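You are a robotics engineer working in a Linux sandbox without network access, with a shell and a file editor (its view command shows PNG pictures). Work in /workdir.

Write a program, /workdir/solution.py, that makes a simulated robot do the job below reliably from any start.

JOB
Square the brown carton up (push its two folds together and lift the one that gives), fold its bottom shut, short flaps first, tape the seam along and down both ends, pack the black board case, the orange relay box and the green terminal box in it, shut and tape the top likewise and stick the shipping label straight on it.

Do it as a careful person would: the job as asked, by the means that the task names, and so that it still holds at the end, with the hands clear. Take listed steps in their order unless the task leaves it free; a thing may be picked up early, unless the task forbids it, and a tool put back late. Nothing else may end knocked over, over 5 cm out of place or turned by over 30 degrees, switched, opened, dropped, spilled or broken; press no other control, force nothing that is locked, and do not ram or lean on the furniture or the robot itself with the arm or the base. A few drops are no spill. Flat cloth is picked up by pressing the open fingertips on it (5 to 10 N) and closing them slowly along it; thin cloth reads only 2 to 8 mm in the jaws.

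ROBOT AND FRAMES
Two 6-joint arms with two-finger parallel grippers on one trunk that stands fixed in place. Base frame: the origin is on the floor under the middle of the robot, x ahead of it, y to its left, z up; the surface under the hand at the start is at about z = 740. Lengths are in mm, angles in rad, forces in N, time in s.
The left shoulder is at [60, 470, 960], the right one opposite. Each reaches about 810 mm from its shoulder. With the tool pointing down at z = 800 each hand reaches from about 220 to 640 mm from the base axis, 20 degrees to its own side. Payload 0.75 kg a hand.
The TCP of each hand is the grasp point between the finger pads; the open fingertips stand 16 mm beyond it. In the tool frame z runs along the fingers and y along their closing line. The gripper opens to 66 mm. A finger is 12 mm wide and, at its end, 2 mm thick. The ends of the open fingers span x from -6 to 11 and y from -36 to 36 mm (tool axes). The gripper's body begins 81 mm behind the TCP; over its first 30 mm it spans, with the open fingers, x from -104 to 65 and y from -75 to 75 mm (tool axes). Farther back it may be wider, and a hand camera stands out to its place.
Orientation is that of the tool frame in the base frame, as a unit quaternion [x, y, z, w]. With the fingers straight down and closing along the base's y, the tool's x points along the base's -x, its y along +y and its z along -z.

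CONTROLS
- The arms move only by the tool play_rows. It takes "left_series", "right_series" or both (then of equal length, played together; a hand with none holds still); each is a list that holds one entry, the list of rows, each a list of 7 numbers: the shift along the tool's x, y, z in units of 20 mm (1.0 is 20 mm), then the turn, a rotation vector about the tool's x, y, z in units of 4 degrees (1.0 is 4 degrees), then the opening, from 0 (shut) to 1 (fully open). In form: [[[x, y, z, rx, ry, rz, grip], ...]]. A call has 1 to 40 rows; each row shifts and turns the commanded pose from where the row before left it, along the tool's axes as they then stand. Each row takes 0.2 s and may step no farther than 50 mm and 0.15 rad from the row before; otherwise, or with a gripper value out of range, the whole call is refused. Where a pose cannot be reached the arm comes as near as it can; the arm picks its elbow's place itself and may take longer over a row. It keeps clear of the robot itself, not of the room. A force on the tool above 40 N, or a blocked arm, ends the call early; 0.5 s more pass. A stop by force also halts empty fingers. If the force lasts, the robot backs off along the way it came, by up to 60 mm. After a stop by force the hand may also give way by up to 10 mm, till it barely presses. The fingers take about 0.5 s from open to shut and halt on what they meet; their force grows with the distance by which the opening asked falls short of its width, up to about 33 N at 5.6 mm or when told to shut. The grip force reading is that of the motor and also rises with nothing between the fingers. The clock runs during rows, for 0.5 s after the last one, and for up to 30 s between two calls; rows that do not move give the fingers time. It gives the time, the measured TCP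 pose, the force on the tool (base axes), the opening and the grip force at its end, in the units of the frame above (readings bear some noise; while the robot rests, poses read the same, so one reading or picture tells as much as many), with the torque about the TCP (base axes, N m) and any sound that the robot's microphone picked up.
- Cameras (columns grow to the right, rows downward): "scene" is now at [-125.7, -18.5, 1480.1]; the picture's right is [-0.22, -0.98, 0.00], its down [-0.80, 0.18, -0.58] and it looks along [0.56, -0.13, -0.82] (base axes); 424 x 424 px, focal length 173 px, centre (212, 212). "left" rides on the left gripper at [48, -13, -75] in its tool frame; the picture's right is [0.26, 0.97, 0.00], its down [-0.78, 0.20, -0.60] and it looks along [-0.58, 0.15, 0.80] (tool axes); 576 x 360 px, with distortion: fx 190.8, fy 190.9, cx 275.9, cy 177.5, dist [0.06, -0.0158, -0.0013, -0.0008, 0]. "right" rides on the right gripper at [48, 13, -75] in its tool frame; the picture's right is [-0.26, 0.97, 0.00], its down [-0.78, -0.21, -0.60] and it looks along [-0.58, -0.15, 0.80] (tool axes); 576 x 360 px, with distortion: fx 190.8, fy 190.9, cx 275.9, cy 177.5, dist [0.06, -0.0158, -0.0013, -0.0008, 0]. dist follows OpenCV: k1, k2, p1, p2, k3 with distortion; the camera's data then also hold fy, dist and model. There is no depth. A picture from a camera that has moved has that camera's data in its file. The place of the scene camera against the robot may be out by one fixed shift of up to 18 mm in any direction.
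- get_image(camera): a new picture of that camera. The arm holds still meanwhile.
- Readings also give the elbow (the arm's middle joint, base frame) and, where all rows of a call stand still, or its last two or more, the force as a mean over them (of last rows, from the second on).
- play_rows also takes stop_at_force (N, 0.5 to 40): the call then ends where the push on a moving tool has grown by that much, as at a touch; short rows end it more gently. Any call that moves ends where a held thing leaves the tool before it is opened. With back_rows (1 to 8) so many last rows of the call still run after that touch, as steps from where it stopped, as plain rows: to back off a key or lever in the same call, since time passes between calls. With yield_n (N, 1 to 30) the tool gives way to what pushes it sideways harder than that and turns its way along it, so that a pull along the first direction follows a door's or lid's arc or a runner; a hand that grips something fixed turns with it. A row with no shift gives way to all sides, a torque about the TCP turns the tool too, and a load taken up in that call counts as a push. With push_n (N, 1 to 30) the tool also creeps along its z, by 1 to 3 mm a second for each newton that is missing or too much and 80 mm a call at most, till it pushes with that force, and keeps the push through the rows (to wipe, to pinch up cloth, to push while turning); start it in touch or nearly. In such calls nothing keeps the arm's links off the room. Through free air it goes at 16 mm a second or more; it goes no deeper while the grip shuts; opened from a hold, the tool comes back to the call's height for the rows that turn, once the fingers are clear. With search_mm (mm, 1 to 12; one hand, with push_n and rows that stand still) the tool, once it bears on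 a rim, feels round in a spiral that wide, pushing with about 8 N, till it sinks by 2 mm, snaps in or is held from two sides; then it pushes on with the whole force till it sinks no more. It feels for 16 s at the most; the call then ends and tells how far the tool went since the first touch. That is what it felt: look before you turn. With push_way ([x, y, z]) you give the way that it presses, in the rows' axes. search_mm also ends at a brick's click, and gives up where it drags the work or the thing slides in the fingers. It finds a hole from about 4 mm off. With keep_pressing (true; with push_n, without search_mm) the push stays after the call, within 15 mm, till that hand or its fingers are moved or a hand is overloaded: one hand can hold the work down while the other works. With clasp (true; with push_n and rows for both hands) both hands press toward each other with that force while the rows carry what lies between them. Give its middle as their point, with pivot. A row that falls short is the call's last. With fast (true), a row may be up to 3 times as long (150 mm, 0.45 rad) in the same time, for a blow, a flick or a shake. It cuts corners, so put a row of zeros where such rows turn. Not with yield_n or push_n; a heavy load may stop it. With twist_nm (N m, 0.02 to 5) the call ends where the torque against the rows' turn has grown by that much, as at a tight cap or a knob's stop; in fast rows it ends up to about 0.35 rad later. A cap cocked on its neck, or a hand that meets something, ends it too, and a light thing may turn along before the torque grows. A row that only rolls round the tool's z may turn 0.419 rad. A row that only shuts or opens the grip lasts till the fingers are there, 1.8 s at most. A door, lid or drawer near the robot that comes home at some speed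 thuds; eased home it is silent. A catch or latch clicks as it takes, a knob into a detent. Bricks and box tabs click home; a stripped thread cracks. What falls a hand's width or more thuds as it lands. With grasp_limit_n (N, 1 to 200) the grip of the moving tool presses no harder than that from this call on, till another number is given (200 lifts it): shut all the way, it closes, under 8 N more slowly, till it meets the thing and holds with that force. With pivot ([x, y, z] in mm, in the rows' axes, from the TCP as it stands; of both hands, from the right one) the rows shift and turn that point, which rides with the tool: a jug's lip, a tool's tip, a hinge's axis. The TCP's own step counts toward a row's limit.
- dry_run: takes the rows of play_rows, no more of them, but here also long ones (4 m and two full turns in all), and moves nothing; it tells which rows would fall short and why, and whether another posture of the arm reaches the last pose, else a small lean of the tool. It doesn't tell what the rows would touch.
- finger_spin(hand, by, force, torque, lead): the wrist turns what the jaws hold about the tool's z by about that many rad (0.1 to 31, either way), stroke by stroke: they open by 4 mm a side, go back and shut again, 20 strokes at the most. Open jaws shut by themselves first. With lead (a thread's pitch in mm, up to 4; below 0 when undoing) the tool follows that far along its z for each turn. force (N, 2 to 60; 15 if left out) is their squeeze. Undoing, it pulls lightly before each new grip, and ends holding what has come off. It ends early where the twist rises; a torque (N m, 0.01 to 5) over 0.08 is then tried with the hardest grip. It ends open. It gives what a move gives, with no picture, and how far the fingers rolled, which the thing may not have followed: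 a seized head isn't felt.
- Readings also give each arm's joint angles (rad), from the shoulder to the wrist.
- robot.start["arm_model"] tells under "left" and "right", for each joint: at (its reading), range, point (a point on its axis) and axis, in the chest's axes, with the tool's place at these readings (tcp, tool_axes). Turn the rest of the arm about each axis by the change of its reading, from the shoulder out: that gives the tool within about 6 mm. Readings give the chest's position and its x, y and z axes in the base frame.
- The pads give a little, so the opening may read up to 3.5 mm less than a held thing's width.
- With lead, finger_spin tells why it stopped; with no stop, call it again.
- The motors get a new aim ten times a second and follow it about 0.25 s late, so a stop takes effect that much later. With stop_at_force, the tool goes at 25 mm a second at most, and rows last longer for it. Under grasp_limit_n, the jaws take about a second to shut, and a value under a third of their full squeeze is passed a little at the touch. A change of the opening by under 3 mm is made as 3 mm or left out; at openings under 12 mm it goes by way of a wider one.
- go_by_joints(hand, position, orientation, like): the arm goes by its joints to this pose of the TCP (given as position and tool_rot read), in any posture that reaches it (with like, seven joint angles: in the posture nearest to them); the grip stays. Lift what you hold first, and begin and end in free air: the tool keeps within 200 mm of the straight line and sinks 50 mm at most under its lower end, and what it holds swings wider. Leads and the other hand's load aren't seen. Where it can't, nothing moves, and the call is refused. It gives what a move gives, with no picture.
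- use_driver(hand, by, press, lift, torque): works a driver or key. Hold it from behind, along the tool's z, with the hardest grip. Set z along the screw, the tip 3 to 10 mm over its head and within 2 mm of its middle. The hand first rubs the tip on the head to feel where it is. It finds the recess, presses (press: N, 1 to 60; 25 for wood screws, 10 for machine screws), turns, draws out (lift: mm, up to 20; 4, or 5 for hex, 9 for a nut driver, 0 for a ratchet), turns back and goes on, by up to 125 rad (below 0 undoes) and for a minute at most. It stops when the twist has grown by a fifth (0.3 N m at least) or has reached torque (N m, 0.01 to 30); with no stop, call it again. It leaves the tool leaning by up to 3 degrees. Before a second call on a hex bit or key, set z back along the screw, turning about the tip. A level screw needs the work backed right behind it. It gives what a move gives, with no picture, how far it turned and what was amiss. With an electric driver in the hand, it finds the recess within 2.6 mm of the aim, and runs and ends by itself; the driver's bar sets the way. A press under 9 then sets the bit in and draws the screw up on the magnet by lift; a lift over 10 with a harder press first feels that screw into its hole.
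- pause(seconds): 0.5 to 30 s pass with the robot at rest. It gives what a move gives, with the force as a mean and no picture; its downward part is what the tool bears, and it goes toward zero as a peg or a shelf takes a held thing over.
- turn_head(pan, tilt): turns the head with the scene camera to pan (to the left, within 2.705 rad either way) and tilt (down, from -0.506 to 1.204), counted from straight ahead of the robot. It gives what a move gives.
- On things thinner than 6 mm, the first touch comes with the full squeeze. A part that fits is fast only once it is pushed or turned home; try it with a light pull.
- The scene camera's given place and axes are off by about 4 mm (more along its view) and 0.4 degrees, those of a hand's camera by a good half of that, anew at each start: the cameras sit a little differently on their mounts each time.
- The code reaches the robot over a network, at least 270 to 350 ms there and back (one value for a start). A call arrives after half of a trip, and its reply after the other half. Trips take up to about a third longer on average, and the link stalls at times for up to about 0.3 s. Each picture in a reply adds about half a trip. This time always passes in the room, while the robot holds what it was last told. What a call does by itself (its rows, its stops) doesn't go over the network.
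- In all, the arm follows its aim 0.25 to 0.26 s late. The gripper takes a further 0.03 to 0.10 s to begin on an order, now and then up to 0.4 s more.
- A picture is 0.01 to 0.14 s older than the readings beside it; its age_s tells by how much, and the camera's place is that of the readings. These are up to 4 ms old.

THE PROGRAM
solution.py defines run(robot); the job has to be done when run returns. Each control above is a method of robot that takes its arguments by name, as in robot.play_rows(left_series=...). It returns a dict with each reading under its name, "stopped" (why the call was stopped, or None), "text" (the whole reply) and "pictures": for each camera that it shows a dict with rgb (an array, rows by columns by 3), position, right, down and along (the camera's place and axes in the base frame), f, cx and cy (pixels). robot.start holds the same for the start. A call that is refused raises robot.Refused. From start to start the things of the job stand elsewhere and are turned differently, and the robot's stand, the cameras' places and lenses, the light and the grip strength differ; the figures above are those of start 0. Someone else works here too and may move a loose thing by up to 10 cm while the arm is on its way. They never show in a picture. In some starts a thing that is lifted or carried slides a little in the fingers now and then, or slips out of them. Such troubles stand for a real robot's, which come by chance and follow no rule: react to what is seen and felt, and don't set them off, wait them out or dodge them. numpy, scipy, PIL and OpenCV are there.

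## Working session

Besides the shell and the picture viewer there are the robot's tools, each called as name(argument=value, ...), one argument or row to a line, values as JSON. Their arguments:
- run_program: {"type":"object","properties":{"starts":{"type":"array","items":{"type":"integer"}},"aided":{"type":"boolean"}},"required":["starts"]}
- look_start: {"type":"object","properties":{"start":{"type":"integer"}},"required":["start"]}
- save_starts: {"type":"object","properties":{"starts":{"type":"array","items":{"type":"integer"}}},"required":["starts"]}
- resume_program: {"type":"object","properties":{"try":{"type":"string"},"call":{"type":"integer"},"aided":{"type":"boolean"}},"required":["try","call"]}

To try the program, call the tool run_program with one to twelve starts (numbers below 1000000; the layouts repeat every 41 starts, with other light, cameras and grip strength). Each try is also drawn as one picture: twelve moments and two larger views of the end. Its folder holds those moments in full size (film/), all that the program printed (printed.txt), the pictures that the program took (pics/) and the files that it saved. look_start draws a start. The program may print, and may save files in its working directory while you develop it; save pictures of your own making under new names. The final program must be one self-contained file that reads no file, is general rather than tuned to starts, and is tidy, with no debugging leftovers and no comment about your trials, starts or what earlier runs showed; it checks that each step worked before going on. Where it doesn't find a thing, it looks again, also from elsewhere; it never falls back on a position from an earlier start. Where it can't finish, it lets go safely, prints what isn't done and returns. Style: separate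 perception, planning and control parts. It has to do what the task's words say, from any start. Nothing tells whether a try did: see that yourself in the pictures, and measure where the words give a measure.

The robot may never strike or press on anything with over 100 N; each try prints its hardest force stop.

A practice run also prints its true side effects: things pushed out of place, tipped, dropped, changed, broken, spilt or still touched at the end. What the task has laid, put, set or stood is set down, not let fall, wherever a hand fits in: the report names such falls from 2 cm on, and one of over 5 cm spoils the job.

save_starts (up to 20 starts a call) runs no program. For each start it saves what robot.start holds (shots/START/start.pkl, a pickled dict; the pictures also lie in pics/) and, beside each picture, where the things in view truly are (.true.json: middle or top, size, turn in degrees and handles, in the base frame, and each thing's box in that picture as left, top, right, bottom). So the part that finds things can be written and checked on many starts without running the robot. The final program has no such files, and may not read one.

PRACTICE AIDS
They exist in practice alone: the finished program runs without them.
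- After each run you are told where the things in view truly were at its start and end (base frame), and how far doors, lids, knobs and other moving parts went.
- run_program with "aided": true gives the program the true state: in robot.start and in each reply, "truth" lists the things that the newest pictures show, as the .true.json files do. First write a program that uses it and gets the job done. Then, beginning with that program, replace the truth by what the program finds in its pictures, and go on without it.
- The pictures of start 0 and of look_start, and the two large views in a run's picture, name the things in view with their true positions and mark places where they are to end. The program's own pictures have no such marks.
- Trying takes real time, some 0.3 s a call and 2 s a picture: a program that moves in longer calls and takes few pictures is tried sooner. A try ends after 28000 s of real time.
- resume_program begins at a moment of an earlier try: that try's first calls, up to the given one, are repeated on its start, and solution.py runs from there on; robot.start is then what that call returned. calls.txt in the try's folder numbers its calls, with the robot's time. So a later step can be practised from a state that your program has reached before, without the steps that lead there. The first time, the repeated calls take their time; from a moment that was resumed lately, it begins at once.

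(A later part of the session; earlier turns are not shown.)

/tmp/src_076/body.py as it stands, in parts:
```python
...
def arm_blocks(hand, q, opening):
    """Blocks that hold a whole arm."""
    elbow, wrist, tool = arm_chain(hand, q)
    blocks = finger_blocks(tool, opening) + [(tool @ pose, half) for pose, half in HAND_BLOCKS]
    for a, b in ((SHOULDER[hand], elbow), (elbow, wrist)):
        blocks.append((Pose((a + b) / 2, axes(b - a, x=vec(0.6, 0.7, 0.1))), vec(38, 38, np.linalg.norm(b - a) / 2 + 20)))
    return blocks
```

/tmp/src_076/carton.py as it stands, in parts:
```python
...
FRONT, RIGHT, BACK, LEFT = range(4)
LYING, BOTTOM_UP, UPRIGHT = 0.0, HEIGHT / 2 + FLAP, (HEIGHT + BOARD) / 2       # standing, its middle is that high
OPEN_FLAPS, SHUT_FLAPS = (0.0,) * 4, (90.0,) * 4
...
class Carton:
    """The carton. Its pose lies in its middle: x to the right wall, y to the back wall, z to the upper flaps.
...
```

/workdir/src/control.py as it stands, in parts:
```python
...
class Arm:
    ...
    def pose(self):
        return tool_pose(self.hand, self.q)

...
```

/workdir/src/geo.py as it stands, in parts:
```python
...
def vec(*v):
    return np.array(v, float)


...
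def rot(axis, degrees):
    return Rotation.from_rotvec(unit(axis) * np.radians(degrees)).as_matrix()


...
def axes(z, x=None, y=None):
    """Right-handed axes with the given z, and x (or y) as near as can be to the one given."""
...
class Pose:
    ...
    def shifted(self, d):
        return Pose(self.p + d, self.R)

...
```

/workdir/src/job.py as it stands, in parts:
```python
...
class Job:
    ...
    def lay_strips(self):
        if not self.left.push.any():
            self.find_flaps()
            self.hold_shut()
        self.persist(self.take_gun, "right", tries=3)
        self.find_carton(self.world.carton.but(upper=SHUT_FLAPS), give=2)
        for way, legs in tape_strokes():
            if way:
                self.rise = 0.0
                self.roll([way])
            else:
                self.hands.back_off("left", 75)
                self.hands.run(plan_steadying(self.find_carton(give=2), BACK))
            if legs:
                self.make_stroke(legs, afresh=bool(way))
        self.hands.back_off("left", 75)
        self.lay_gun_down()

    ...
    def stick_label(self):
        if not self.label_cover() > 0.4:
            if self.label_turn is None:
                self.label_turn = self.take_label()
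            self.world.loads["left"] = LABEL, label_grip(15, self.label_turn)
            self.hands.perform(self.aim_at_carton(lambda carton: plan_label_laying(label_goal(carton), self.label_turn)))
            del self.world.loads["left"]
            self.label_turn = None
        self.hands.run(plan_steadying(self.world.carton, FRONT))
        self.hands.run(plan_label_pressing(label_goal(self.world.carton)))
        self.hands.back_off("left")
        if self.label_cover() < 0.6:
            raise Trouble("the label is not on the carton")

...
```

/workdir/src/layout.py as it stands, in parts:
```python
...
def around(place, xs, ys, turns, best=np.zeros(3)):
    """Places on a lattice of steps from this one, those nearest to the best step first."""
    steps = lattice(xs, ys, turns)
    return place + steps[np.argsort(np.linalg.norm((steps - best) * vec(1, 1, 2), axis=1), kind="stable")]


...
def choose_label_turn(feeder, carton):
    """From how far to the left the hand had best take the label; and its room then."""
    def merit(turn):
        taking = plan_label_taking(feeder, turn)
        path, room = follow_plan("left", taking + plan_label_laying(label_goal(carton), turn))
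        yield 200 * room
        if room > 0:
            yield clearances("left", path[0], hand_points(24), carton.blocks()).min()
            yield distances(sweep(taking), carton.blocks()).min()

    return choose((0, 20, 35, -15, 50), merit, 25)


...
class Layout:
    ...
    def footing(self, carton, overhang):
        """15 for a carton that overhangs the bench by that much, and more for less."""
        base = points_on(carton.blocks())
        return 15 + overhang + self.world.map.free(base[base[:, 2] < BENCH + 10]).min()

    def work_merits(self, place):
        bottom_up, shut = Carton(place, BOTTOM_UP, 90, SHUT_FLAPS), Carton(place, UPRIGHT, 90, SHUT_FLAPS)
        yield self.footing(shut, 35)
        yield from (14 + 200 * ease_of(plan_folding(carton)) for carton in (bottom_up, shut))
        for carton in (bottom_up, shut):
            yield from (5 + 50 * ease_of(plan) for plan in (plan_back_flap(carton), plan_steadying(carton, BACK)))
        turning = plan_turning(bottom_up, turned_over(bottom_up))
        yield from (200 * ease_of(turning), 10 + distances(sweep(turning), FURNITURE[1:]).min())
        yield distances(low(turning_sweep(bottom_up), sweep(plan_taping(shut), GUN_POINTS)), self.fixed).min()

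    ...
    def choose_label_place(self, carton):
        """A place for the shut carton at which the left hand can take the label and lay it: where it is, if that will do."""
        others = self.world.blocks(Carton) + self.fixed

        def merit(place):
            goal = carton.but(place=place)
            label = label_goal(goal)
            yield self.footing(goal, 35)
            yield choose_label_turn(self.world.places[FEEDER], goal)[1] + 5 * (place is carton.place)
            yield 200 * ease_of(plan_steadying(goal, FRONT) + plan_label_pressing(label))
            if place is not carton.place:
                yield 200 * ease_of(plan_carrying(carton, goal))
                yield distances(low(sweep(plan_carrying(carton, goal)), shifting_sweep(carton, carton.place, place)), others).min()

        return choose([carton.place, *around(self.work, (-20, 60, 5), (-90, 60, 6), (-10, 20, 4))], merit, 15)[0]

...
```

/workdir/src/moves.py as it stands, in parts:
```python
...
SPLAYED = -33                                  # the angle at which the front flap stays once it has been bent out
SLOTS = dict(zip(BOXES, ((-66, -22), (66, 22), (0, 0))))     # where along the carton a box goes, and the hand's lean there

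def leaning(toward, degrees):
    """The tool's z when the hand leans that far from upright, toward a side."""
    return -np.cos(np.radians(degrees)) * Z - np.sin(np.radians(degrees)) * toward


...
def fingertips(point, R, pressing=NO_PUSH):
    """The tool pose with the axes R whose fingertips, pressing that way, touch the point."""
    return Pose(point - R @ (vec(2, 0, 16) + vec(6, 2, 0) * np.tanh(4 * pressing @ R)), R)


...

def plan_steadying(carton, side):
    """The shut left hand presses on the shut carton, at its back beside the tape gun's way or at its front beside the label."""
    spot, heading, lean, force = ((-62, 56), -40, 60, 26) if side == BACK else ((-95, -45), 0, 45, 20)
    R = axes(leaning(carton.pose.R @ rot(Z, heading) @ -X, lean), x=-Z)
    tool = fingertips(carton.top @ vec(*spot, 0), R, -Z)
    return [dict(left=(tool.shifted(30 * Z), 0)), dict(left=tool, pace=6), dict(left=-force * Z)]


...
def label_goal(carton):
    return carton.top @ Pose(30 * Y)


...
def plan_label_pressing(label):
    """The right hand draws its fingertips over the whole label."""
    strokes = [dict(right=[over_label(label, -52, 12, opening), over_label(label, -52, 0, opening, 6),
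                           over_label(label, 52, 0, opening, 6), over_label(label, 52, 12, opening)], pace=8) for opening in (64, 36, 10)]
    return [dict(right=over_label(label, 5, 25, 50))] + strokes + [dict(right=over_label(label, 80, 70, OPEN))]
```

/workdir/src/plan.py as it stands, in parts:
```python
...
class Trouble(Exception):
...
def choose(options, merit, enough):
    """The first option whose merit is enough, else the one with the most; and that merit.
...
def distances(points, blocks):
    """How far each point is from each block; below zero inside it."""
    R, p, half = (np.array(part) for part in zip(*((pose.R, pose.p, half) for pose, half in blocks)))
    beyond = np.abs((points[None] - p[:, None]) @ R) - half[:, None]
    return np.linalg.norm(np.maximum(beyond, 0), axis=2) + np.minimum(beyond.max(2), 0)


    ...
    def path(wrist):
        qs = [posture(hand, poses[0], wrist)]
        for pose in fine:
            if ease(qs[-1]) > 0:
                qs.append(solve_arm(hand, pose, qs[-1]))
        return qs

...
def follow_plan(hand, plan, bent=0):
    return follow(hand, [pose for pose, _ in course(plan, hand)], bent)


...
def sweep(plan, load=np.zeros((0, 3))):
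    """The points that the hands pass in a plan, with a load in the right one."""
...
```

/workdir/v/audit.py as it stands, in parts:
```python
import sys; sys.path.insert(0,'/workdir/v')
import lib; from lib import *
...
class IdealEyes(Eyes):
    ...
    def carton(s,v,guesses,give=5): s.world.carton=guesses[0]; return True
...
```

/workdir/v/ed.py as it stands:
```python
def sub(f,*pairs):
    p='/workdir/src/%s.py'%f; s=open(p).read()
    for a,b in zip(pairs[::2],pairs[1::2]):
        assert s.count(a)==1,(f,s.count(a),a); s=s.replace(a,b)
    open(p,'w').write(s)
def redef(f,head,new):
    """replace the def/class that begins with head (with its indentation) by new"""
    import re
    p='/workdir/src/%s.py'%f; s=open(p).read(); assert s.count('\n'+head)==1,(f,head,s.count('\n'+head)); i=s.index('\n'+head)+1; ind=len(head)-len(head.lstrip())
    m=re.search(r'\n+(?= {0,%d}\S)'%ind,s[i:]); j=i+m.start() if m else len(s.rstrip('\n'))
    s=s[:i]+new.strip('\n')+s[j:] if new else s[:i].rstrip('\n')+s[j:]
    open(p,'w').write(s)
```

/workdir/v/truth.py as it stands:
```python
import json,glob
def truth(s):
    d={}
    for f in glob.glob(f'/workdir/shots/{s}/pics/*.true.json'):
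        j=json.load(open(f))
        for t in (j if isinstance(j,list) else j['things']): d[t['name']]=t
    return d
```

```bash
cd /workdir && python3 - <<'EOF'
import sys; sys.path.insert(0,'/workdir/v')
from ed import *
sub('layout','choose((0, 20, 35, -15, 50), merit, 25)','choose((0, 20, 35, -15, 43, 50), merit, 25)','around(self.work, (-20, 60, 5), (-90, 60, 6), (-10, 20, 4))','around(self.work, (-20, 60, 5), (-100, 40, 8), (0, 21, 4))')
EOF
./mk; time v/aud 25 13 38 8 1 2 9 14 15 16 17 18 19 20 21 22 23 24 26 28 29 30 31 32 33 34 35 36 37 39
```

```text
08:48:26 2809 lines
25 (474 -302 -66) 1406s cpu21 flat(405 -190 -68) work(395 -170 -65) pack(405 -255 -110) Dr Gs g:R(620 -150 -120) o:L(400 90 0) Nb:r(485 21 70) b:R(365 -35 -25) g:R(350 -35 155) Gs C(435 -230 -44) T43/12 | stick on/label left=-4 stick on/q3 left=-8
13 (464 -186 -88) 1324s cpu12 flat(405 -190 -68) work(395 -170 -65) pack(395 -255 -110) Dlr g:R(480 30 90) o:L(500 110 -30) Gs T43/14 | stick on/label left=-4
38 (530 -212 -116) 1357s cpu16 flat(405 -190 -68) work(385 -180 -65) Dlr Gs o:L(500 30 120) Ng:l(594 142 92) g:L(350 -35 135) Gs C(385 -180 -58) T50/17 | stick on/label left=-4
8 (483 -268 -84) 1379s cpu16 flat(405 -190 -68) work(395 -170 -65) pack(405 -255 -110) Dr b:L(440 70 90) g:R(360 30 180) Dlr g:L(360 110 120) Gs T43/14 | square up/q3 left=3 stick on/label left=-4
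1 (418 -218 -87) 1318s cpu16 flat(405 -190 -68) work(385 -180 -65) Dlr Gs g:L(480 10 180) o:R(600 -150 -120) o:R(335 -35 155) Gs T0/42 | stick on/label left=-3
2 (406 -92 -72) 1297s cpu12 flat(405 -130 -72) work(385 -170 -65) Dr Gs o:L(360 150 150) Ng:l(500 92 104) Gs T0/34 | stick on/label left=-3
9 (370 -145 -67) 1279s cpu29 flat(405 -190 -68) work(385 -170 -65) Dr Gs o:L(340 130 150) g:R(300 -410 90) Gs T0/47 | stick on/label left=-3
14 (378 -259 12) 1348s cpu12 flat(405 -190 -68) work(385 -180 -65) Dlr Gs o:L(460 30 180) Dlr g:R(540 -30 30) g:R(335 -35 -25) Gs T0/42 | stick on/label left=-3
15 (442 -185 -73) 1279s cpu12 flat(405 -150 -72) work(385 -170 -65) Dr Gs o:L(460 230 60) Gs T35/37 | stick on/label left=-4
16 (324 -88 -86) 1303s cpu12 flat(405 -130 -72) work(385 -170 -65) Dlr Dr o:L(300 150 30) Gs T20/70 | stick on/label left=-3
17 (426 -135 -90) 1284s cpu11 flat(405 -130 -72) work(385 -170 -65) Dlr Gs o:L(400 110 -60) Gs T0/46 | stick on/label left=-3
18 (421 -145 -87) 1315s cpu11 flat(405 -130 -72) work(385 -170 -65) Dlr Gs g:L(420 70 120) o:L(300 150 30) Gs T0/47 | stick on/label left=-3
19 (524 -215 -94) 1315s cpu15 flat(405 -190 -68) work(385 -180 -65) Dlr o:L(420 50 120) g:R(580 -10 30) g:R(395 -35 -25) Gs T35/38 | square up/q3 left=1 stick on/label left=-4
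20 (392 -149 22) 1351s cpu11 flat(405 -130 -72) work(385 -170 -65) Dlr Gs o:L(300 150 30) Gs T0/47 | stick on/label left=-3
21 (426 -119 -79) 1281s cpu12 flat(405 -130 -72) work(385 -170 -65) Gs g:L(300 150 120) o:L(480 90 180) Gs T0/47 | stick on/label left=-3
22 (423 -130 -72) 1253s cpu10 flat(405 -130 -72) work(385 -170 -65) Gs o:L(340 170 30) Gs T20/70 | stick on/label left=-3
23 (472 -130 -94) 1283s cpu13 flat(405 -130 -72) work(385 -170 -65) Dlr o:L(300 150 30) g:R(335 -35 -25) Gs T0/47 | stick on/label left=-3
24 (484 -84 -90) 1260s cpu12 flat(405 -130 -72) work(385 -170 -65) Dlr Gs T0/47 | stick on/label left=-3
26 (431 -120 -99) 1309s cpu13 flat(405 -130 -72) work(385 -170 -65) Dlr Gs o:L(480 210 180) Ng:l(430 78 140) Gs T0/46 | stick on/label left=-3
28 (374 -68 -69) 1276s cpu11 flat(405 -130 -72) work(385 -170 -65) Dr Gs o:L(300 150 30) Gs T20/70 | stick on/label left=-3
29 (441 -152 -97) 1289s cpu12 flat(405 -130 -72) work(385 -170 -65) Dlr Gs o:L(420 70 120) Gs T0/47 | stick on/label left=-3
30 (514 -64 -93) 1291s cpu12 flat(405 -130 -72) work(385 -170 -65) Dlr Gs o:L(400 110 120) Gs T0/47 | stick on/label left=-3
31 (423 -150 -104) 1285s cpu11 flat(390 -190 -72) work(385 -170 -65) Dlr Gs o:L(340 130 150) Gs T0/47 | stick on/label left=-3
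32 (412 -83 -63) 1266s cpu12 flat(405 -130 -72) work(385 -170 -65) Dlr Gs T0/47 | stick on/label left=-3
33 (422 -37 -89) 1290s cpu12 flat(405 -130 -72) work(385 -170 -65) Dlr Gs o:L(300 150 30) Gs T0/47 | stick on/label left=-3
34 (344 -156 -86) 1257s cpu10 flat(405 -170 -72) work(385 -180 -65) Dlr Gs T0/42 | stick on/label left=-3
35 (362 -175 -94) 1282s cpu10 flat(405 -190 -68) work(385 -180 -65) Dlr g:L(520 130 0) Gs T20/66 | stick on/label left=-3
36 (475 -185 -90) 1286s cpu11 flat(405 -190 -68) work(385 -180 -65) Dlr o:L(300 150 90) Gs T20/42 | stick on/label left=-3
37 (496 -176 -93) 1296s cpu10 flat(405 -170 -72) work(395 -170 -65) pack(395 -255 -110) Dlr Gs o:L(380 130 0) Gs T0/40 | stick on/label left=-3
39 (366 -113 -76) 1274s cpu10 flat(405 -170 -72) work(385 -170 -65) Dlr Dr Gs T20/70 | stick on/label left=-3
real	3m41.445s
user	6m28.966s
sys	0m0.172s
```

```bash
cd /workdir && python3 - <<'EOF'
import sys; sys.path.insert(0,'/workdir/v')
from ed import *
redef('moves','def plan_steadying(','''
def plan_steadying(carton, spot, heading, lean, force):
    """The shut left hand presses on a spot of the shut carton's top."""
    R = axes(leaning(carton.pose.R @ rot(Z, heading) @ -X, lean), x=-Z)
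    tool = fingertips(carton.top @ vec(*spot, 0), R, -Z)
    return [dict(left=(tool.shifted(30 * Z), 0)), dict(left=tool, pace=6), dict(left=-force * Z)]
''')
sub('moves','''SLOTS = dict(''','''BESIDE_GUN, BESIDE_LABEL = ((-62, 56), -40, 60, 26), ((-94, 42), 0, 45, 19)     # how the left hand steadies the carton
SLOTS = dict(''')
sub('layout','plan_steadying(carton, BACK)','plan_steadying(carton, *BESIDE_GUN)','plan_steadying(goal, FRONT)','plan_steadying(goal, *BESIDE_LABEL)')
sub('job','give=2), BACK))','give=2), *BESIDE_GUN))','plan_steadying(self.world.carton, FRONT)','plan_steadying(self.world.carton, *BESIDE_LABEL)')
EOF
./mk; time v/aud 25 0 13 38 27 4; cat > /tmp/l2.py <<'EOF'
import sys; sys.path.insert(0,'/workdir/v')
from lib import *
for place in ((385,-170,-65),(435,-230,-44),(445,-160,-55),(385,-180,-58)):
    c=Carton(vec(*place),UPRIGHT,90,SHUT_FLAPS); p=plan_steadying(c,*BESIDE_LABEL); path,room=follow_plan('left',p); q=path[-1]
    B=arm_blocks('left',q,0)
    print(place,np.degrees(q).round(),room,distances(sweep(plan_label_pressing(label_goal(c))),B).min())
EOF
python3 /tmp/l2.py
```

```text
08:52:31 2809 lines
25 (474 -302 -66) 1405s cpu19 flat(405 -190 -68) work(395 -170 -65) pack(405 -255 -110) Dr Gs g:R(620 -150 -120) o:L(400 90 0) Nb:r(485 21 70) b:R(365 -35 -25) g:R(350 -35 155) Gs C(435 -230 -44) T43/12 | stick on/label left=-4 stick on/q3 left=-1
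0 (450 -180 -90) 1333s cpu13 flat(435 -190 -72) work(425 -160 -65) pack(435 -255 -110) Dlr Gs o:L(420 110 30) b:L(395 -35 135) o:L(395 -35 -25) g:L(380 -35 155) Gs C(445 -160 -58) T35/35 | square up/q3 left=2 tapetom/q3 left=1 stick on/label left=-4
13 (464 -186 -88) 1323s cpu11 flat(405 -190 -68) work(395 -170 -65) pack(395 -255 -110) Dlr g:R(480 30 90) o:L(500 110 -30) Gs T43/14 | stick on/label left=-4
38 (530 -212 -116) 1356s cpu15 flat(405 -190 -68) work(385 -180 -65) Dlr Gs o:L(500 30 120) Ng:l(594 142 92) g:L(350 -35 135) Gs C(385 -180 -58) T50/17 | stick on/label left=-4
27 (584 -263 -95) 1333s cpu14 flat(405 -210 -64) work(395 -190 -59) pack(395 -255 -110) Dr o:R(460 50 -150) Dlr g:L(380 70 -120) Dr Gs T35/43 | stick on/label left=-4
4 (496 -122 -99) 1319s cpu14 flat(405 -190 -68) work(385 -170 -65) Dlr o:L(300 170 -90) Dlr Gs T0/47 | square up/q3 left=1 stick on/label left=-3
(385, -170, -65) [ 57.  38.  86.  25.  13. -30.] 0.13185214015104058 12.982881327870938
(435, -230, -44) [ 65.  51.  59. -31.  30.  42.] 0.3262014983107102 12.982881327871091
(445, -160, -55) [55. 40. 81. -1. 14.  2.] 0.14628483159499517 12.982881327871082
(385, -180, -58) [ 61.  38.  85. -11.  12.  13.] 0.11623234715246503 12.982881327871024
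real	0m44.260s
user	1m27.275s
sys	0m0.092s
```

```bash
cd /workdir && python3 - <<'EOF'
import sys; sys.path.insert(0,'/workdir/v')
from ed import *
sub('layout','''            label = label_goal(goal)
            yield self.footing(goal, 35)
''','','plan_label_pressing(label))','plan_label_pressing(label_goal(goal)))',
'''            if place is not carton.place:
''','''            if place is not carton.place:
                yield self.footing(goal, 35)
''')
EOF
./mk stop=6; v/aud 0 25
```

```text
08:53:31 2808 lines
find the carton and learn the arms 0.0 s cpu 11.6
find the other things 1.8 s cpu 15.2
square the carton up 3.2 s cpu 167.6
stand it bottom up 0.5 s cpu 194.2
fold its bottom shut 0.7 s cpu 285.2
tape its bottom 1.0 s cpu 475.0
turn it over 0.3 s cpu 555.0
open it wide 0.4 s cpu 608.8
pack the black board case 0.8 s cpu 686.0
pack the orange relay box 1.1 s cpu 767.0
pack the green terminal box 1.0 s cpu 848.8
fold its top shut 0.8 s cpu 955.8
tape its top 1.0 s cpu 1146.4
put the tape gun back 0.1 s cpu 1171.8
stick the label on 0.5 s cpu 1291.4
clear the hands 0.0 s cpu 1291.4
0 (450 -180 -90) 1291s cpu13 flat(435 -190 -72) work(425 -160 -65) pack(435 -255 -110) Dlr Gs o:L(420 110 30) b:L(395 -35 135) o:L(395 -35 -25) g:L(380 -35 155) Gs T35/26 | square up/ease left=7 square up/q3 left=2 foldhut/ease left=10 foldhut/q3 right=4 tapet
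find the carton and learn the arms 0.0 s cpu 12.2
find the other things 0.5 s cpu 15.8
square the carton up 6.2 s cpu 188.6
stand it bottom up 0.4 s cpu 213.8
fold its bottom shut 0.7 s cpu 304.6
tape its bottom 2.5 s cpu 514.6
turn it over 0.3 s cpu 593.8
open it wide 0.6 s cpu 647.4
pack the black board case 2.1 s cpu 749.6
pack the orange relay box 0.9 s cpu 831.4
pack the green terminal box 1.1 s cpu 918.0
fold its top shut 0.7 s cpu 1024.6
tape its top 1.0 s cpu 1215.0
put the tape gun back 0.1 s cpu 1238.4
stick the label on 5.7 s cpu 1404.6
clear the hands 0.0 s cpu 1404.6
25 (474 -302 -66) 1405s cpu23 flat(405 -190 -68) work(395 -170 -65) pack(405 -255 -110) Dr Gs g:R(620 -150 -120) o:L(400 90 0) Nb:r(485 21 70) b:R(365 -35 -25) g:R(350 -35 155) Gs C(435 -230 -44) T43/12 | square up/ease left=10 foldhut/ease left=9 tapetom/ease
```

run_program(
  starts=[5,11],
  aided=true,
)

```text
start 5: the program ran to its end; ended at 1008 s after 412 calls; force stops 0; side effects: none; picture: runs/077_start5/film.png
truly, at the start (base frame, mm): black board case middle [373.0, 312.0, 753.0], turned -4.0 degrees; brown carton inside top [438.0, -21.0, 818.0], turned -126.0 degrees; orange relay box middle [340.0, 151.0, 757.0], turned 79.0 degrees; green terminal box middle [436.0, 206.0, 755.0], turned 1.0 degrees; shipping label middle [594.0, 204.0, 815.0], turned -94.0 degrees; brown carton back bottom flap middle [314.0, -117.0, 751.0], turned to 0.0 degrees (shut 90.0, open 0.0); brown carton back wall middle [384.0, -168.0, 751.0], turned to 178.0 degrees (shut 90.0, open 0.0); brown carton front bottom flap middle [402.0, 4.0, 742.0], turned to 0.0 degrees (shut 90.0, open 0.0); brown carton left bottom flap middle [425.0, 31.0, 748.0], turned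 to 0.0 degrees (shut 90.0, open 0.0); brown carton left wall middle [492.0, -18.0, 748.0], turned to 2.0 degrees (shut 90.0, open 0.0); brown carton back top flap middle [454.0, -218.0, 751.0], turned to 0.0 degrees (shut 90.0, open 0.0); brown carton front top flap middle [542.0, -97.0, 742.0], turned to 0.0 degrees (shut 90.0, open 0.0); brown carton left top flap middle [559.0, -66.0, 748.0], turned to 0.0 degrees (shut 90.0, open 0.0); label feeder middle [620.0, 202.0, 777.0], turned -94.0 degrees; blue tape gun middle [453.0, -396.0, 769.0], turned 11.0 degrees
truly, at the end (base frame, mm): brown carton middle [308.0, -190.0, 864.0], turned -65.0 degrees; black board case middle [373.0, 312.0, 753.0], turned -4.0 degrees; brown carton inside top [377.0, -157.0, 906.0], turned -65.0 degrees; orange relay box middle [338.0, 175.0, 757.0], turned 1.0 degrees; green terminal box middle [436.0, 206.0, 755.0], turned 1.0 degrees; shipping label middle [594.0, 204.0, 815.0], turned -94.0 degrees; brown carton right wall middle [427.0, -261.0, 864.0], turned to 87.8 degrees (shut 90.0, open 0.0); brown carton left wall middle [331.0, -58.0, 864.0], turned to 87.8 degrees (shut 90.0, open 0.0); brown carton left bottom flap middle [346.0, -93.0, 908.0], turned to 90.0 degrees (shut 90.0, open 0.0); brown carton right bottom flap middle [411.0, -225.0, 908.0], turned to 90.0 degrees (shut 90.0, open 0.0); brown carton right top flap middle [426.0, -261.0, 782.0], turned to 0.1 degrees (shut 90.0, open 0.0); brown carton left top flap middle [331.0, -58.0, 782.0], turned to 0.1 degrees (shut 90.0, open 0.0); brown carton front bottom flap middle [343.0, -173.0, 912.0], turned to 90.2 degrees (shut 90.0, open 0.0); brown carton back bottom flap middle [415.0, -145.0, 912.0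], turned to 90.3 degrees (shut 90.0, open 0.0); brown carton back wall middle [449.0, -129.0, 864.0], turned to 92.2 degrees (shut 90.0, open 0.0); brown carton back top flap middle [449.0, -129.0, 778.0], turned to -0.2 degrees (shut 90.0, open 0.0)
truly, parts that move: brown carton back bottom flap turns from 90 (shut) to 0 (open) degrees: 0 at the start, -3.6 to 90.3 on the way, 90.3 at the end; brown carton back wall turns from 90 (shut) to 0 (open) degrees: 178 at the start, 45 to 178 on the way, 92.2 at the end; brown carton front bottom flap turns from 90 (shut) to 0 (open) degrees: 0 at the start, -0.6 to 90.3 on the way, 90.2 at the end; brown carton left bottom flap turns from 90 (shut) to 0 (open) degrees: 0 at the start, 0 to 97.5 on the way, 90 at the end; brown carton left wall turns from 90 (shut) to 0 (open) degrees: 2 at the start, 2 to 135.1 on the way, 87.8 at the end; brown carton back top flap turns from 90 (shut) to 0 (open) degrees: 0 at the start, -0.9 to 2.8 on the way, -0.2 at the end; brown carton front top flap turns from 90 (shut) to 0 (open) degrees: 0 at the start, -2.6 to 1.2 on the way, 0.5 at the end; brown carton left top flap turns from 90 (shut) to 0 (open) degrees: 0 at the start, 0 to 0.2 on the way, 0.1 at the end

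start 11: the program ran to its end; ended at 712 s after 304 calls; force stops 0; side effects: none; picture: runs/077_start11/film.png
truly, at the start (base frame, mm): brown carton middle [427.0, -75.0, 742.0], turned -76.0 degrees; black board case middle [389.0, 203.0, 753.0], turned -1.0 degrees; brown carton inside top [386.0, -86.0, 818.0], turned -76.0 degrees; orange relay box middle [290.0, 77.0, 757.0], turned 103.0 degrees; green terminal box middle [405.0, 107.0, 755.0], turned -114.0 degrees; shipping label middle [564.0, 173.0, 815.0], turned -69.0 degrees; label feeder middle [588.0, 183.0, 777.0], turned -69.0 degrees; brown carton left wall middle [418.0, -41.0, 748.0], turned to 2.0 degrees (shut 90.0, open 0.0); brown carton left top flap middle [498.0, -21.0, 748.0], turned to 0.0 degrees (shut 90.0, open 0.0); brown carton left bottom flap middle [338.0, -62.0, 748.0], turned to 0.0 degrees (shut 90.0, open 0.0); brown carton front bottom flap middle [343.0, -97.0, 742.0], turned to 0.0 degrees (shut 90.0, open 0.0); brown carton front top flap middle [510.0, -54.0, 742.0], turned to 0.0 degrees (shut 90.0, open 0.0); brown carton back bottom flap middle [380.0, -242.0, 751.0], turned to 0.0 degrees (shut 90.0, open 0.0); brown carton back wall middle [464.0, -221.0, 751.0], turned to 178.0 degrees (shut 90.0, open 0.0); brown carton back top flap middle [547.0, -199.0, 751.0], turned to 0.0 degrees (shut 90.0, open 0.0)
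truly, at the end (base frame, mm): brown carton middle [296.0, -185.0, 864.0], turned -65.0 degrees; black board case middle [389.0, 203.0, 753.0], turned -1.0 degrees; brown carton inside top [365.0, -153.0, 906.0], turned -65.0 degrees; orange relay box middle [277.0, 192.0, 757.0], turned 90.0 degrees; green terminal box middle [394.0, 114.0, 755.0], turned -60.0 degrees; shipping label middle [564.0, 173.0, 815.0], turned -69.0 degrees; brown carton left wall middle [320.0, -54.0, 864.0], turned to 87.5 degrees (shut 90.0, open 0.0); brown carton right wall middle [414.0, -257.0, 864.0], turned to 87.5 degrees (shut 90.0, open 0.0); brown carton left bottom flap middle [334.0, -90.0, 908.0], turned to 90.0 degrees (shut 90.0, open 0.0); brown carton right bottom flap middle [399.0, -222.0, 908.0], turned to 90.0 degrees (shut 90.0, open 0.0); brown carton right top flap middle [413.0, -258.0, 782.0], turned to -0.0 degrees (shut 90.0, open 0.0); brown carton left top flap middle [320.0, -54.0, 782.0], turned to 0.0 degrees (shut 90.0, open 0.0); brown carton front bottom flap middle [330.0, -169.0, 912.0], turned to 90.1 degrees (shut 90.0, open 0.0); brown carton back bottom flap middle [403.0, -143.0, 912.0], turned to 90.3 degrees (shut 90.0, open 0.0); brown carton back wall middle [438.0, -127.0, 864.0], turned to 92.5 degrees (shut 90.0, open 0.0); brown carton front top flap middle [296.0, -185.0, 778.0], turned to 0.3 degrees (shut 90.0, open 0.0)
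truly, parts that move: brown carton left wall turns from 90 (shut) to 0 (open) degrees: 2 at the start, 2 to 135 on the way, 87.5 at the end; brown carton left top flap turns from 90 (shut) to 0 (open) degrees: 0 at the start, 0 to 0 on the way, 0 at the end; brown carton left bottom flap turns from 90 (shut) to 0 (open) degrees: 0 at the start, 0 to 98.2 on the way, 90 at the end; brown carton front bottom flap turns from 90 (shut) to 0 (open) degrees: 0 at the start, -0.3 to 90.3 on the way, 90.1 at the end; brown carton front top flap turns from 90 (shut) to 0 (open) degrees: 0 at the start, -1.4 to 0.4 on the way, 0.3 at the end; brown carton back bottom flap turns from 90 (shut) to 0 (open) degrees: 0 at the start, -1.6 to 90.3 on the way, 90.3 at the end; brown carton back wall turns from 90 (shut) to 0 (open) degrees: 178 at the start, 45 to 178 on the way, 92.5 at the end; brown carton back top flap turns from 90 (shut) to 0 (open) degrees: 0 at the start, -0.1 to 3.4 on the way, 1.2 at the end
```

```bash
cd /workdir; ./tr 77; for s in 5 11; do ./lg 77_$s 2>/dev/null | grep -v "auto pic" | awk '/^@4/{p=1} /^@5/{p=0} p' | cut -c1-200 | grep -v scene | head -34; done
```

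```text
5 FAIL 1007 s 
11 FAIL 711 s 
@4 fold its bottom shut (#169, 408 s, cpu 27)
*170 carton bu (390 -170 -65) a85 (-4 2 4 1) err(4 -6 -3 -1) a86 f0.90
*171 carton bu (390 -170 -65) a85 (-4 2 4 1) err(4 -6 -3 -1) a86 f0.90
#172 L(321 498 1270) e(-3 1 2)1
#173 L(421 -59 1020) e(-1 0 0)0
#174 R(472 -166 981) e(0 -3 -3)0 F(-12 -5 -1) g2.4 |carton (310 -186 868) y-64 t91
#175 L(421 -59 987) e(-1 1 2)0
#176 L(422 -59 986) e(-1 1 1)1 g2.4
#177 L(421 -58 986) e(-1 1 0)1
#178 L(392 7 976) e(1 1 3)0
#179 L(416 -45 969) e(0 1 -3)0 F(-9 13 -0) R(471 -164 981) e(-1 -1 -3)1 F(-11 -9 -1) g2.4 BB=-3 LB=33
#180 L(427 -66 948) e(-0 4 -7)1 F(-10 14 2) R(473 -164 981) e(1 -2 -3)1 F(5 -2 3) g2.4 |carton (312 -190 866) y-63 t91 LB=66
#181 L(427 -69 919) e(0 0 -1)0 F(3 -3 6) R(472 -164 981) e(-0 -1 -3)1 F(3 1 2) g2.4 LB=98
#182 L(428 -70 923) e(0 1 -5)1 F(-1 2 -2) LB=94
#183 L(424 -72 923) e(-4 -1 -5)1 F(-3 3 -0) g2.7 LB=86
#184 R(472 -164 981) e(-0 -2 -3)1
#185 R(490 -198 1012) e(-2 1 1)0
*186 carton bu (385 -162 -64) a88 (-2 3 2 92) err(1 -5 0 -0) a87 f0.87
#187 R(489 -198 1013) e(-2 1 1)1
#188 R(465 -293 973) e(2 -1 -1)0
#189 R(463 -292 974) e(-1 0 0)0 |carton (315 -188 864) y-64 t89
#190 L(425 -71 925) e(-2 0 -3)1 F(-2 2 2) g2.7 R(436 -243 972) e(-0 -0 0)0 F(14 -2 1) |carton (312 -185 864) y-65 t90 RB=28
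#191 L(418 -76 924) e(-9 -4 -4)2 F(-1 0 4) g2.7 R(416 -229 956) e(4 -4 1)1 F(15 1 4) |carton (301 -186 864) y-67 t90 RB=53
#192 L(419 -75 923) e(-9 -4 -5)2 F(-1 -1 3) g2.7 R(408 -223 928) e(1 4 7)1 F(3 2 13) RB=89
#193 L(415 -78 922) e(-4 -2 -3)2 F(-1 1 9) g4.8 |carton (308 -187 864) y-65 t90 BB=33 LB=92 RB=95
#194 R(432 -284 985) e(-1 1 -0)0
*195 carton bu (378 -163 -65) a88 (-2 80 35 92) err(-1 -5 0 0) a87 f0.83
#196 R(299 -244 981) e(1 -0 -1)1 RB=90
#197 R(297 -244 983) e(-1 0 1)0
#198 R(297 -244 983) e(-1 0 1)0
#199 L(413 -79 923) e(-6 -3 -3)1 F(2 1 10) g4.8 R(351 -216 972) e(0 -1 -1)1 F(-10 -5 4) FB=44
#200 L(420 -76 927) e(-5 -3 2)1 F(-5 11 9) g2.7 BB=9 LB=89
#201 L(419 -77 926) e(-6 -4 1)1 F(-8 7 8) g2.7 R(373 -209 931) e(3 -2 0)1 F(-3 -1 6) |carton (307 -190 864) y-65 t90 FB=90
#202 L(420 -76 926) e(-6 -4 1)1 g2.7 R(373 -208 931) e(3 -2 -0)1 F(-4 -2 12)
@4 fold its bottom shut (#158, 366 s, cpu 24)
*159 carton bu (383 -170 -63) a85 (-0 1 2 -0) err(6 -1 0 0) a85 f0.88
*160 carton bu (383 -170 -63) a85 (0 1 2 0) err(5 -1 0 0) a85 f0.87
#161 L(325 496 1269) e(1 -0 1)0
#162 L(414 -59 1020) e(1 -2 -0)0
#163 L(412 -58 1023) e(-0 -0 3)0
#164 L(412 -56 1018) e(-0 1 -3)1
#165 L(411 -56 1016) e(-1 1 -5)1
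#166 R(472 -167 981) e(3 -4 -3)0 F(-10 -6 2) g2.3 |carton (304 -187 866) y-64 t91
#167 L(412 -57 986) e(0 0 0)1
#168 L(417 -54 986) e(5 3 1)1 g2.5
#169 L(412 -58 985) e(-0 -0 -0)1
#170 L(384 10 972) e(-1 0 -0)0 |carton (302 -184 865) y-64 t91
#171 L(412 -38 967) e(1 3 -5)1 F(-9 14 -1) R(468 -161 980) e(-0 2 -4)1 F(2 -3 5) g2.3 LB=30
#172 L(423 -61 947) e(1 3 -7)1 F(-7 11 2) R(469 -162 980) e(0 2 -3)1 F(11 0 7) g2.3 |carton (304 -190 864) y-63 t90 LB=64 Lw=88
#173 L(423 -64 918) e(1 1 -2)1 F(2 -3 7) R(468 -161 980) e(-0 3 -3)1 F(5 1 7) g2.3 LB=98
#174 L(424 -66 923) e(1 1 -5)1 F(-0 2 -2) LB=92
#175 L(424 -66 925) e(0 0 -3)1 F(1 -1 0) g2.7 LB=84
#176 R(469 -162 979) e(0 1 -4)1
#177 R(484 -195 1008) e(-3 2 -2)1
*178 carton bu (381 -159 -64) a88 (0 1 1 92) err(6 -1 0 0) a87 f0.87
#179 R(485 -195 1008) e(-2 2 -2)1
#180 R(461 -286 975) e(2 2 1)0
#181 R(460 -288 973) e(1 -0 -1)0
#182 L(422 -67 925) e(-1 -0 -2)1 F(1 -0 2) g2.7 R(433 -244 972) e(1 -4 -0)1 F(14 -2 0) |carton (302 -186 864) y-65 t90 RB=26
#183 L(416 -71 925) e(-8 -4 -3)1 F(-0 -2 4) g2.7 R(412 -229 956) e(5 -7 1)1 F(13 -1 2) |carton (291 -187 864) y-66 t90 RB=53
#184 L(416 -70 924) e(-7 -4 -4)1 F(1 -5 2) g2.7 R(405 -222 929) e(2 2 8)1 F(4 2 14) RB=89
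#185 L(411 -73 924) e(-3 -1 -3)2 F(0 0 10) g4.1 |carton (296 -186 864) y-66 t90 BB=33 LB=90 RB=93
#186 R(427 -283 984) e(-2 -1 -1)1
*187 carton bu (372 -158 -65) a88 (-0 80 35 92) err(4 -1 0 0) a87 f0.85
#188 R(291 -239 985) e(0 -0 2)0 RB=88
#189 R(291 -239 982) e(0 0 -0)0
#190 R(291 -239 982) e(0 0 -0)0
#191 L(410 -73 923) e(-4 -1 -3)1 F(2 6 7) g3.8 R(346 -211 971) e(1 -0 -2)1 F(-11 -5 2) FB=44
```

```bash
cd /workdir && ./lg 77_5 2>/dev/null | grep -v "auto pic" | awk '/^@5/{p=1} /^@6/{p=0} p' | cut -c1-190 | grep -v "scene$" | grep -v "^#[0-9]* [LR]([^F]*$" | head -120
```

```text
@5 tape its bottom (#218, 514 s, cpu 28)
*219 thing tape(463 -633 -9) s0.92 f0.94
*220 thing tape(464 -633 -9) s0.92 f0.94
#223 J R(474 -511 1370) e(-10 2 154)45
#225 right
*225 closely tape(458 -636 -8) err(-12 -6 -0) f0.75
#230 R(480 -614 875) e(-1 -2 -0)0 F(7 -7 -11) g21.9
#231 R(472 -341 1165) e(-0 -1 -1)0 F(4 -2 -10) g21.9
*232 carton bu (380 -164 -64) a87 (90 90 90 90) err(-3 -5 0 -0) a88 f0.95
#233 L(346 -119 929) e(-9 -6 -1)1 F(-5 5 26) R(401 -192 1137) e(-2 -0 3)1 F(0 1 2) g21.9
#234 right
#236 left
*236 gun_grip (4 0 -0)(0 -2 -0) f0.56
*237 carton bu (380 -164 -64) a86 (90 90 90 90) err(-3 -6 0 0) a88 f0.92
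#238 L(346 -119 930) e(-9 -7 -0)1 F(-4 4 26) R(402 -191 1134) e(-1 -1 -3)1 F(2 2 -10) g21.9
#239 R(403 -190 1139) e(-0 1 2)0 F(1 4 -11) g21.9
#240 R(404 -192 1141) e(1 -1 4)1 F(1 2 -0) g21.9
#241 R(403 -192 1136) e(0 -1 -1)0 F(0 -0 -2) g21.9
!#242 L(347 -119 930) e(-7 -6 -0)1 F(-2 3 24) R(404 -191 1127) e(1 0 2)1 F(-0 -0 12) g21.9 heard: rip
!#243 L(347 -119 930) e(-7 -6 -0)1 F(-2 -0 27) R(396 -170 1118) e(5 -4 -1)2 F(-5 -2 5) g21.9 |carton (313 -189 864) y-65 t90 heard: rip
!#244 L(347 -119 930) e(-7 -6 -1)1 F(-1 1 27) R(405 -190 1117) e(3 -2 -1)2 F(4 7 4) g21.9 heard: rip
#245 L(347 -119 930) e(-7 -6 -0)1 F(-5 7 26) R(491 -376 1088) e(-34 69 87)29 F(0 1 1) g21.9
#246 L(347 -119 930) e(-7 -7 -0)1 F(-5 7 25) R(523 -446 999) e(-1 -1 -2)2 F(-7 1 -1) g21.9
#247 right
#249 left
*249 gun_grip (0 1 3)(-2 -0 1) f0.71
*250 carton bu (381 -165 -64) a86 (90 90 90 90) err(-3 -5 0 0) a88 f0.82
#251 L(347 -119 930) e(-7 -7 -0)1 F(-4 5 25) R(522 -447 995) e(-0 -2 -4)2 F(9 -3 -13) g21.9
#252 R(522 -444 1001) e(-0 0 1)0 F(10 -3 -12) g21.9
!#253 L(348 -119 931) e(-7 -7 0)1 F(-5 11 25) R(516 -431 995) e(-1 1 -2)3 F(7 -8 -5) g21.9 heard: rip
!#254 L(348 -119 931) e(-7 -7 0)1 F(-6 10 25) R(516 -429 976) e(0 3 -1)3 F(3 -6 2) g21.9 heard: rip
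#255 L(348 -119 931) e(-7 -7 0)1 F(-5 9 25) R(516 -429 961) e(-0 3 -2)3 F(3 -6 2) g21.9
#256 L(357 -115 931) e(3 -3 0)1 F(-2 1 24) R(465 -325 1121) e(7 -15 -4)5 F(11 4 -6) g21.9
#257 L(357 -115 931) e(3 -3 0)1 F(-0 2 23) R(457 -311 1122) e(-0 -0 -3)2 F(8 2 -5) g21.9
#258 right
#260 left
*260 gun_grip (-0 1 2)(-0 -3 -1) f0.63
*261 carton bu (381 -165 -64) a87 (90 90 90 90) err(-2 -6 0 -0) a88 f0.95
#262 L(357 -115 931) e(3 -3 0)1 F(-0 1 24) R(456 -308 1123) e(-2 3 -2)2 F(3 2 -13) g21.9
#263 R(458 -312 1125) e(0 -1 0)0 F(2 2 -9) g21.9
!#264 L(357 -115 931) e(3 -3 0)1 F(-1 1 25) R(462 -316 1116) e(4 -5 4)2 F(2 1 12) g21.6 heard: rip
!#265 L(357 -115 931) e(2 -3 0)1 F(-5 10 21) R(457 -306 1105) e(-3 10 -3)3 F(0 -1 8) g21.6 heard: rip
!#266 L(357 -115 930) e(2 -3 -1)1 F(-6 10 22) R(443 -279 1104) e(-4 8 -2)3 F(8 1 1) g21.6 heard: rip
!#267 L(357 -115 931) e(2 -3 0)1 F(-4 8 23) R(432 -257 1104) e(-0 2 -0)2 F(0 -5 7) g21.6 heard: rip
!#268 L(357 -115 931) e(2 -3 0)1 F(-4 8 22) R(419 -228 1105) e(-0 2 0)2 F(-1 -7 6) g21.6 heard: rip
*270 carton bu (378 -161 -65) a87 (90 90 90 90) err(-2 -5 0 -0) a88 f0.94
!#274 L(406 -72 929) e(1 -1 1)1 F(-3 2 27) heard: rip
!#275 L(404 -72 928) e(0 -1 -1)1 F(-6 5 27) R(402 -195 1106) e(-0 2 1)1 F(0 -8 6) g21.6 heard: rip
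!#276 L(405 -73 929) e(0 -1 0)1 F(-4 4 27) R(389 -167 1106) e(-0 2 0)1 F(-0 -8 5) g21.6 heard: rip
#277 L(405 -73 929) e(0 -2 0)1 F(-4 5 26) R(378 -140 1107) e(3 0 1)0 F(1 -9 5) g21.6
#278 L(406 -73 929) e(2 -1 1)1 F(-2 1 28) R(287 50 1090) e(34 -69 85)29 F(0 -11 -5) g21.6
#279 L(406 -73 929) e(1 -1 1)1 F(-2 1 28) R(256 117 1010) e(4 -3 5)2 F(1 -14 -3) g21.6
#280 right
#282 left
*282 gun_grip (1 1 1)(1 2 -0) f0.71
*283 carton bu (376 -162 -64) a86 (90 90 90 90) err(-2 -6 0 0) a88 f1.00
#284 L(406 -72 928) e(2 -1 -0)1 F(-2 1 28) R(252 117 1007) e(2 -1 1)2 F(-0 17 -10) g21.6
#285 R(250 118 1006) e(0 -1 0)0 F(-0 0 -2) g21.6
!#286 L(408 -71 928) e(4 0 -0)1 F(-2 1 28) R(252 108 1007) e(-4 2 3)2 F(-3 20 -7) g21.9 heard: snap, rip
!#287 L(408 -71 928) e(4 0 -0)1 F(-2 1 29) R(261 101 994) e(4 -2 2)2 F(-3 10 2) g22.2 heard: rip
#288 L(408 -71 928) e(4 0 -0)1 F(-1 1 28) R(263 95 985) e(3 -2 -1)2 F(-3 12 -2) g22.2
!#289 L(407 -71 929) e(3 -0 1)1 F(-0 0 26) R(299 19 1164) e(-49 102 -18)6 F(1 14 -5) g21.9 heard: snap
#290 L(407 -71 929) e(3 -0 1)1 F(0 -0 28) R(349 -82 1182) e(1 1 -1)2 F(3 13 -4) g21.9
#292 R(481 -610 915) e(-0 2 0)0 F(-6 6 0) g21.6
#293 R(481 -612 874) e(0 0 -0)1 F(-6 5 2) g21.6
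#297 scene |gun (462 -633 769) y-6 t0
*297 carton bu (377 -162 -65) a87 (90 90 90 90) err(-1 -5 0 -0) a88 f0.96
*298 share scene tape 0.86
#301 left
*301 share left tape 1.0
#304 J R(485 -511 1216) e(12 0 -155)46
#306 right
*306 share right tape 1.0
*307 carton bu (377 -162 -65) a86 (48 88 48 88) err(-1 -5 0 -0) a88 f0.79 f0.63 f0.79
*312 carton bu (378 -162 -65) a87 (49 88 48 88) err(-0 -5 0 -1) a88 f0.78
#314 L(353 -107 931) e(-1 3 -24)2 F(1 -2 8)
#318 L(356 -112 930) e(1 -2 -0)0 F(1 0 30) |carton (311 -194 864) y-64 t90
*319 share scene lit card 1.0
*320 thing tape(455 -636 -7) s0.93 f0.93
*321 thing tape(456 -637 -7) s0.93 f0.94
#324 J R(474 -513 1370) e(-10 -0 153)45
#326 right
*326 closely tape(450 -640 -7) err(-12 -7 -1) f0.75
#333 R(472 -616 874) e(-0 -0 -0)0 F(8 -8 -10) g21.9
#334 R(470 -340 1163) e(-0 -1 -3)0 F(4 -2 -10) g21.9
*335 carton bu (382 -168 -65) a87 (90 90 90 90) err(-1 -5 0 -0) a88 f0.95
#336 L(358 -112 930) e(4 -2 -1)1 F(-0 -0 26) R(403 -197 1136) e(-1 -2 2)1 F(0 -2 1) g21.9
#337 right
#339 left
*339 gun_grip (3 0 -2)(0 -2 -0) f0.53
*340 carton bu (382 -168 -65) a87 (90 90 90 90) err(-1 -5 0 -0) a88 f0.93
#341 L(358 -112 930) e(4 -2 -1)1 F(-1 0 26) R(405 -195 1135) e(-1 -0 -2)1 F(2 2 -12) g21.9
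#342 R(406 -194 1136) e(-0 0 -1)0 F(2 -0 -10) g21.9
!#343 L(358 -112 930) e(4 -2 -1)1 F(0 0 26) R(407 -193 1128) e(1 2 3)1 F(1 1 12) g21.9 heard: rip
!#344 L(358 -112 930) e(4 -2 -1)1 F(-2 3 26) R(399 -173 1119) e(4 -4 -0)2 F(-3 -6 4) g21.9 heard: rip
!#345 L(358 -112 930) e(4 -2 -0)1 F(-1 2 26) R(408 -195 1119) e(3 -3 0)1 F(3 7 4) g21.9 heard: rip
#346 L(358 -112 931) e(4 -2 1)1 F(1 -3 26) R(494 -382 1093) e(-31 68 92)29 F(0 2 1) g21.6
#347 L(358 -112 930) e(4 -2 -0)1 F(2 -1 27) R(527 -450 1004) e(1 -1 3)3 F(-8 3 1) g21.6
#348 right
#350 left
*350 gun_grip (0 0 2)(-2 -0 1) f0.67
*351 carton bu (381 -168 -65) a88 (90 90 90 90) err(0 -4 0 -0) a88 f0.86
#352 L(358 -112 931) e(4 -2 -0)1 F(2 -0 26) R(524 -452 1002) e(3 -4 3)3 F(10 -3 -12) g21.6
#353 R(520 -447 1003) e(-1 1 3)1 F(2 -1 -0) g21.6
#354 R(521 -448 995) e(-0 0 -4)1 F(-1 1 -3) g21.6
#355 R(521 -448 999) e(0 0 -1)0 F(2 -2 -12) g21.6
!#356 L(357 -113 931) e(2 -2 0)1 F(-3 5 24) R(515 -435 997) e(-0 0 -1)3 F(8 -10 -6) g21.9 heard: rip
!#357 L(357 -113 930) e(2 -2 -0)1 F(-2 5 23) R(514 -433 975) e(-1 3 -1)3 F(4 -6 3) g21.9 heard: rip
#358 L(357 -113 930) e(2 -2 -0)1 F(-3 5 24) R(515 -433 963) e(-0 3 -0)3 F(4 -7 2) g21.9
#359 L(358 -113 931) e(3 -3 0)1 F(0 -1 26) R(465 -329 1119) e(7 -16 -6)5 F(10 2 -7) g21.9
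#360 L(358 -113 931) e(3 -3 0)1 F(1 -0 26) R(457 -314 1123) e(-1 -0 -2)2 F(9 1 -8) g21.9
#361 right
#363 left
*363 gun_grip (2 0 1)(-1 -3 -1) f0.65
*364 carton bu (382 -168 -65) a88 (90 90 90 90) err(0 -4 0 -0) a88 f0.93
#365 L(358 -113 931) e(3 -2 0)1 F(-1 0 26) R(457 -313 1124) e(-2 1 -3)1 F(3 1 -12) g21.9
#366 R(459 -314 1128) e(0 -0 1)0 F(-5 -2 -8) g21.9
!#367 L(358 -113 930) e(3 -2 -0)1 F(2 -6 26) R(462 -318 1117) e(3 -4 3)3 F(1 0 8) g21.6 heard: snap, rip
!#368 L(358 -112 930) e(3 -2 -1)1 F(-3 4 23) R(459 -309 1105) e(-2 10 -4)3 F(0 -1 6) g21.6 heard: rip
!#369 L(358 -113 931) e(4 -2 0)1 F(-2 4 24) R(444 -280 1104) e(-4 10 -3)4 F(5 -0 7) g21.6 heard: rip
```

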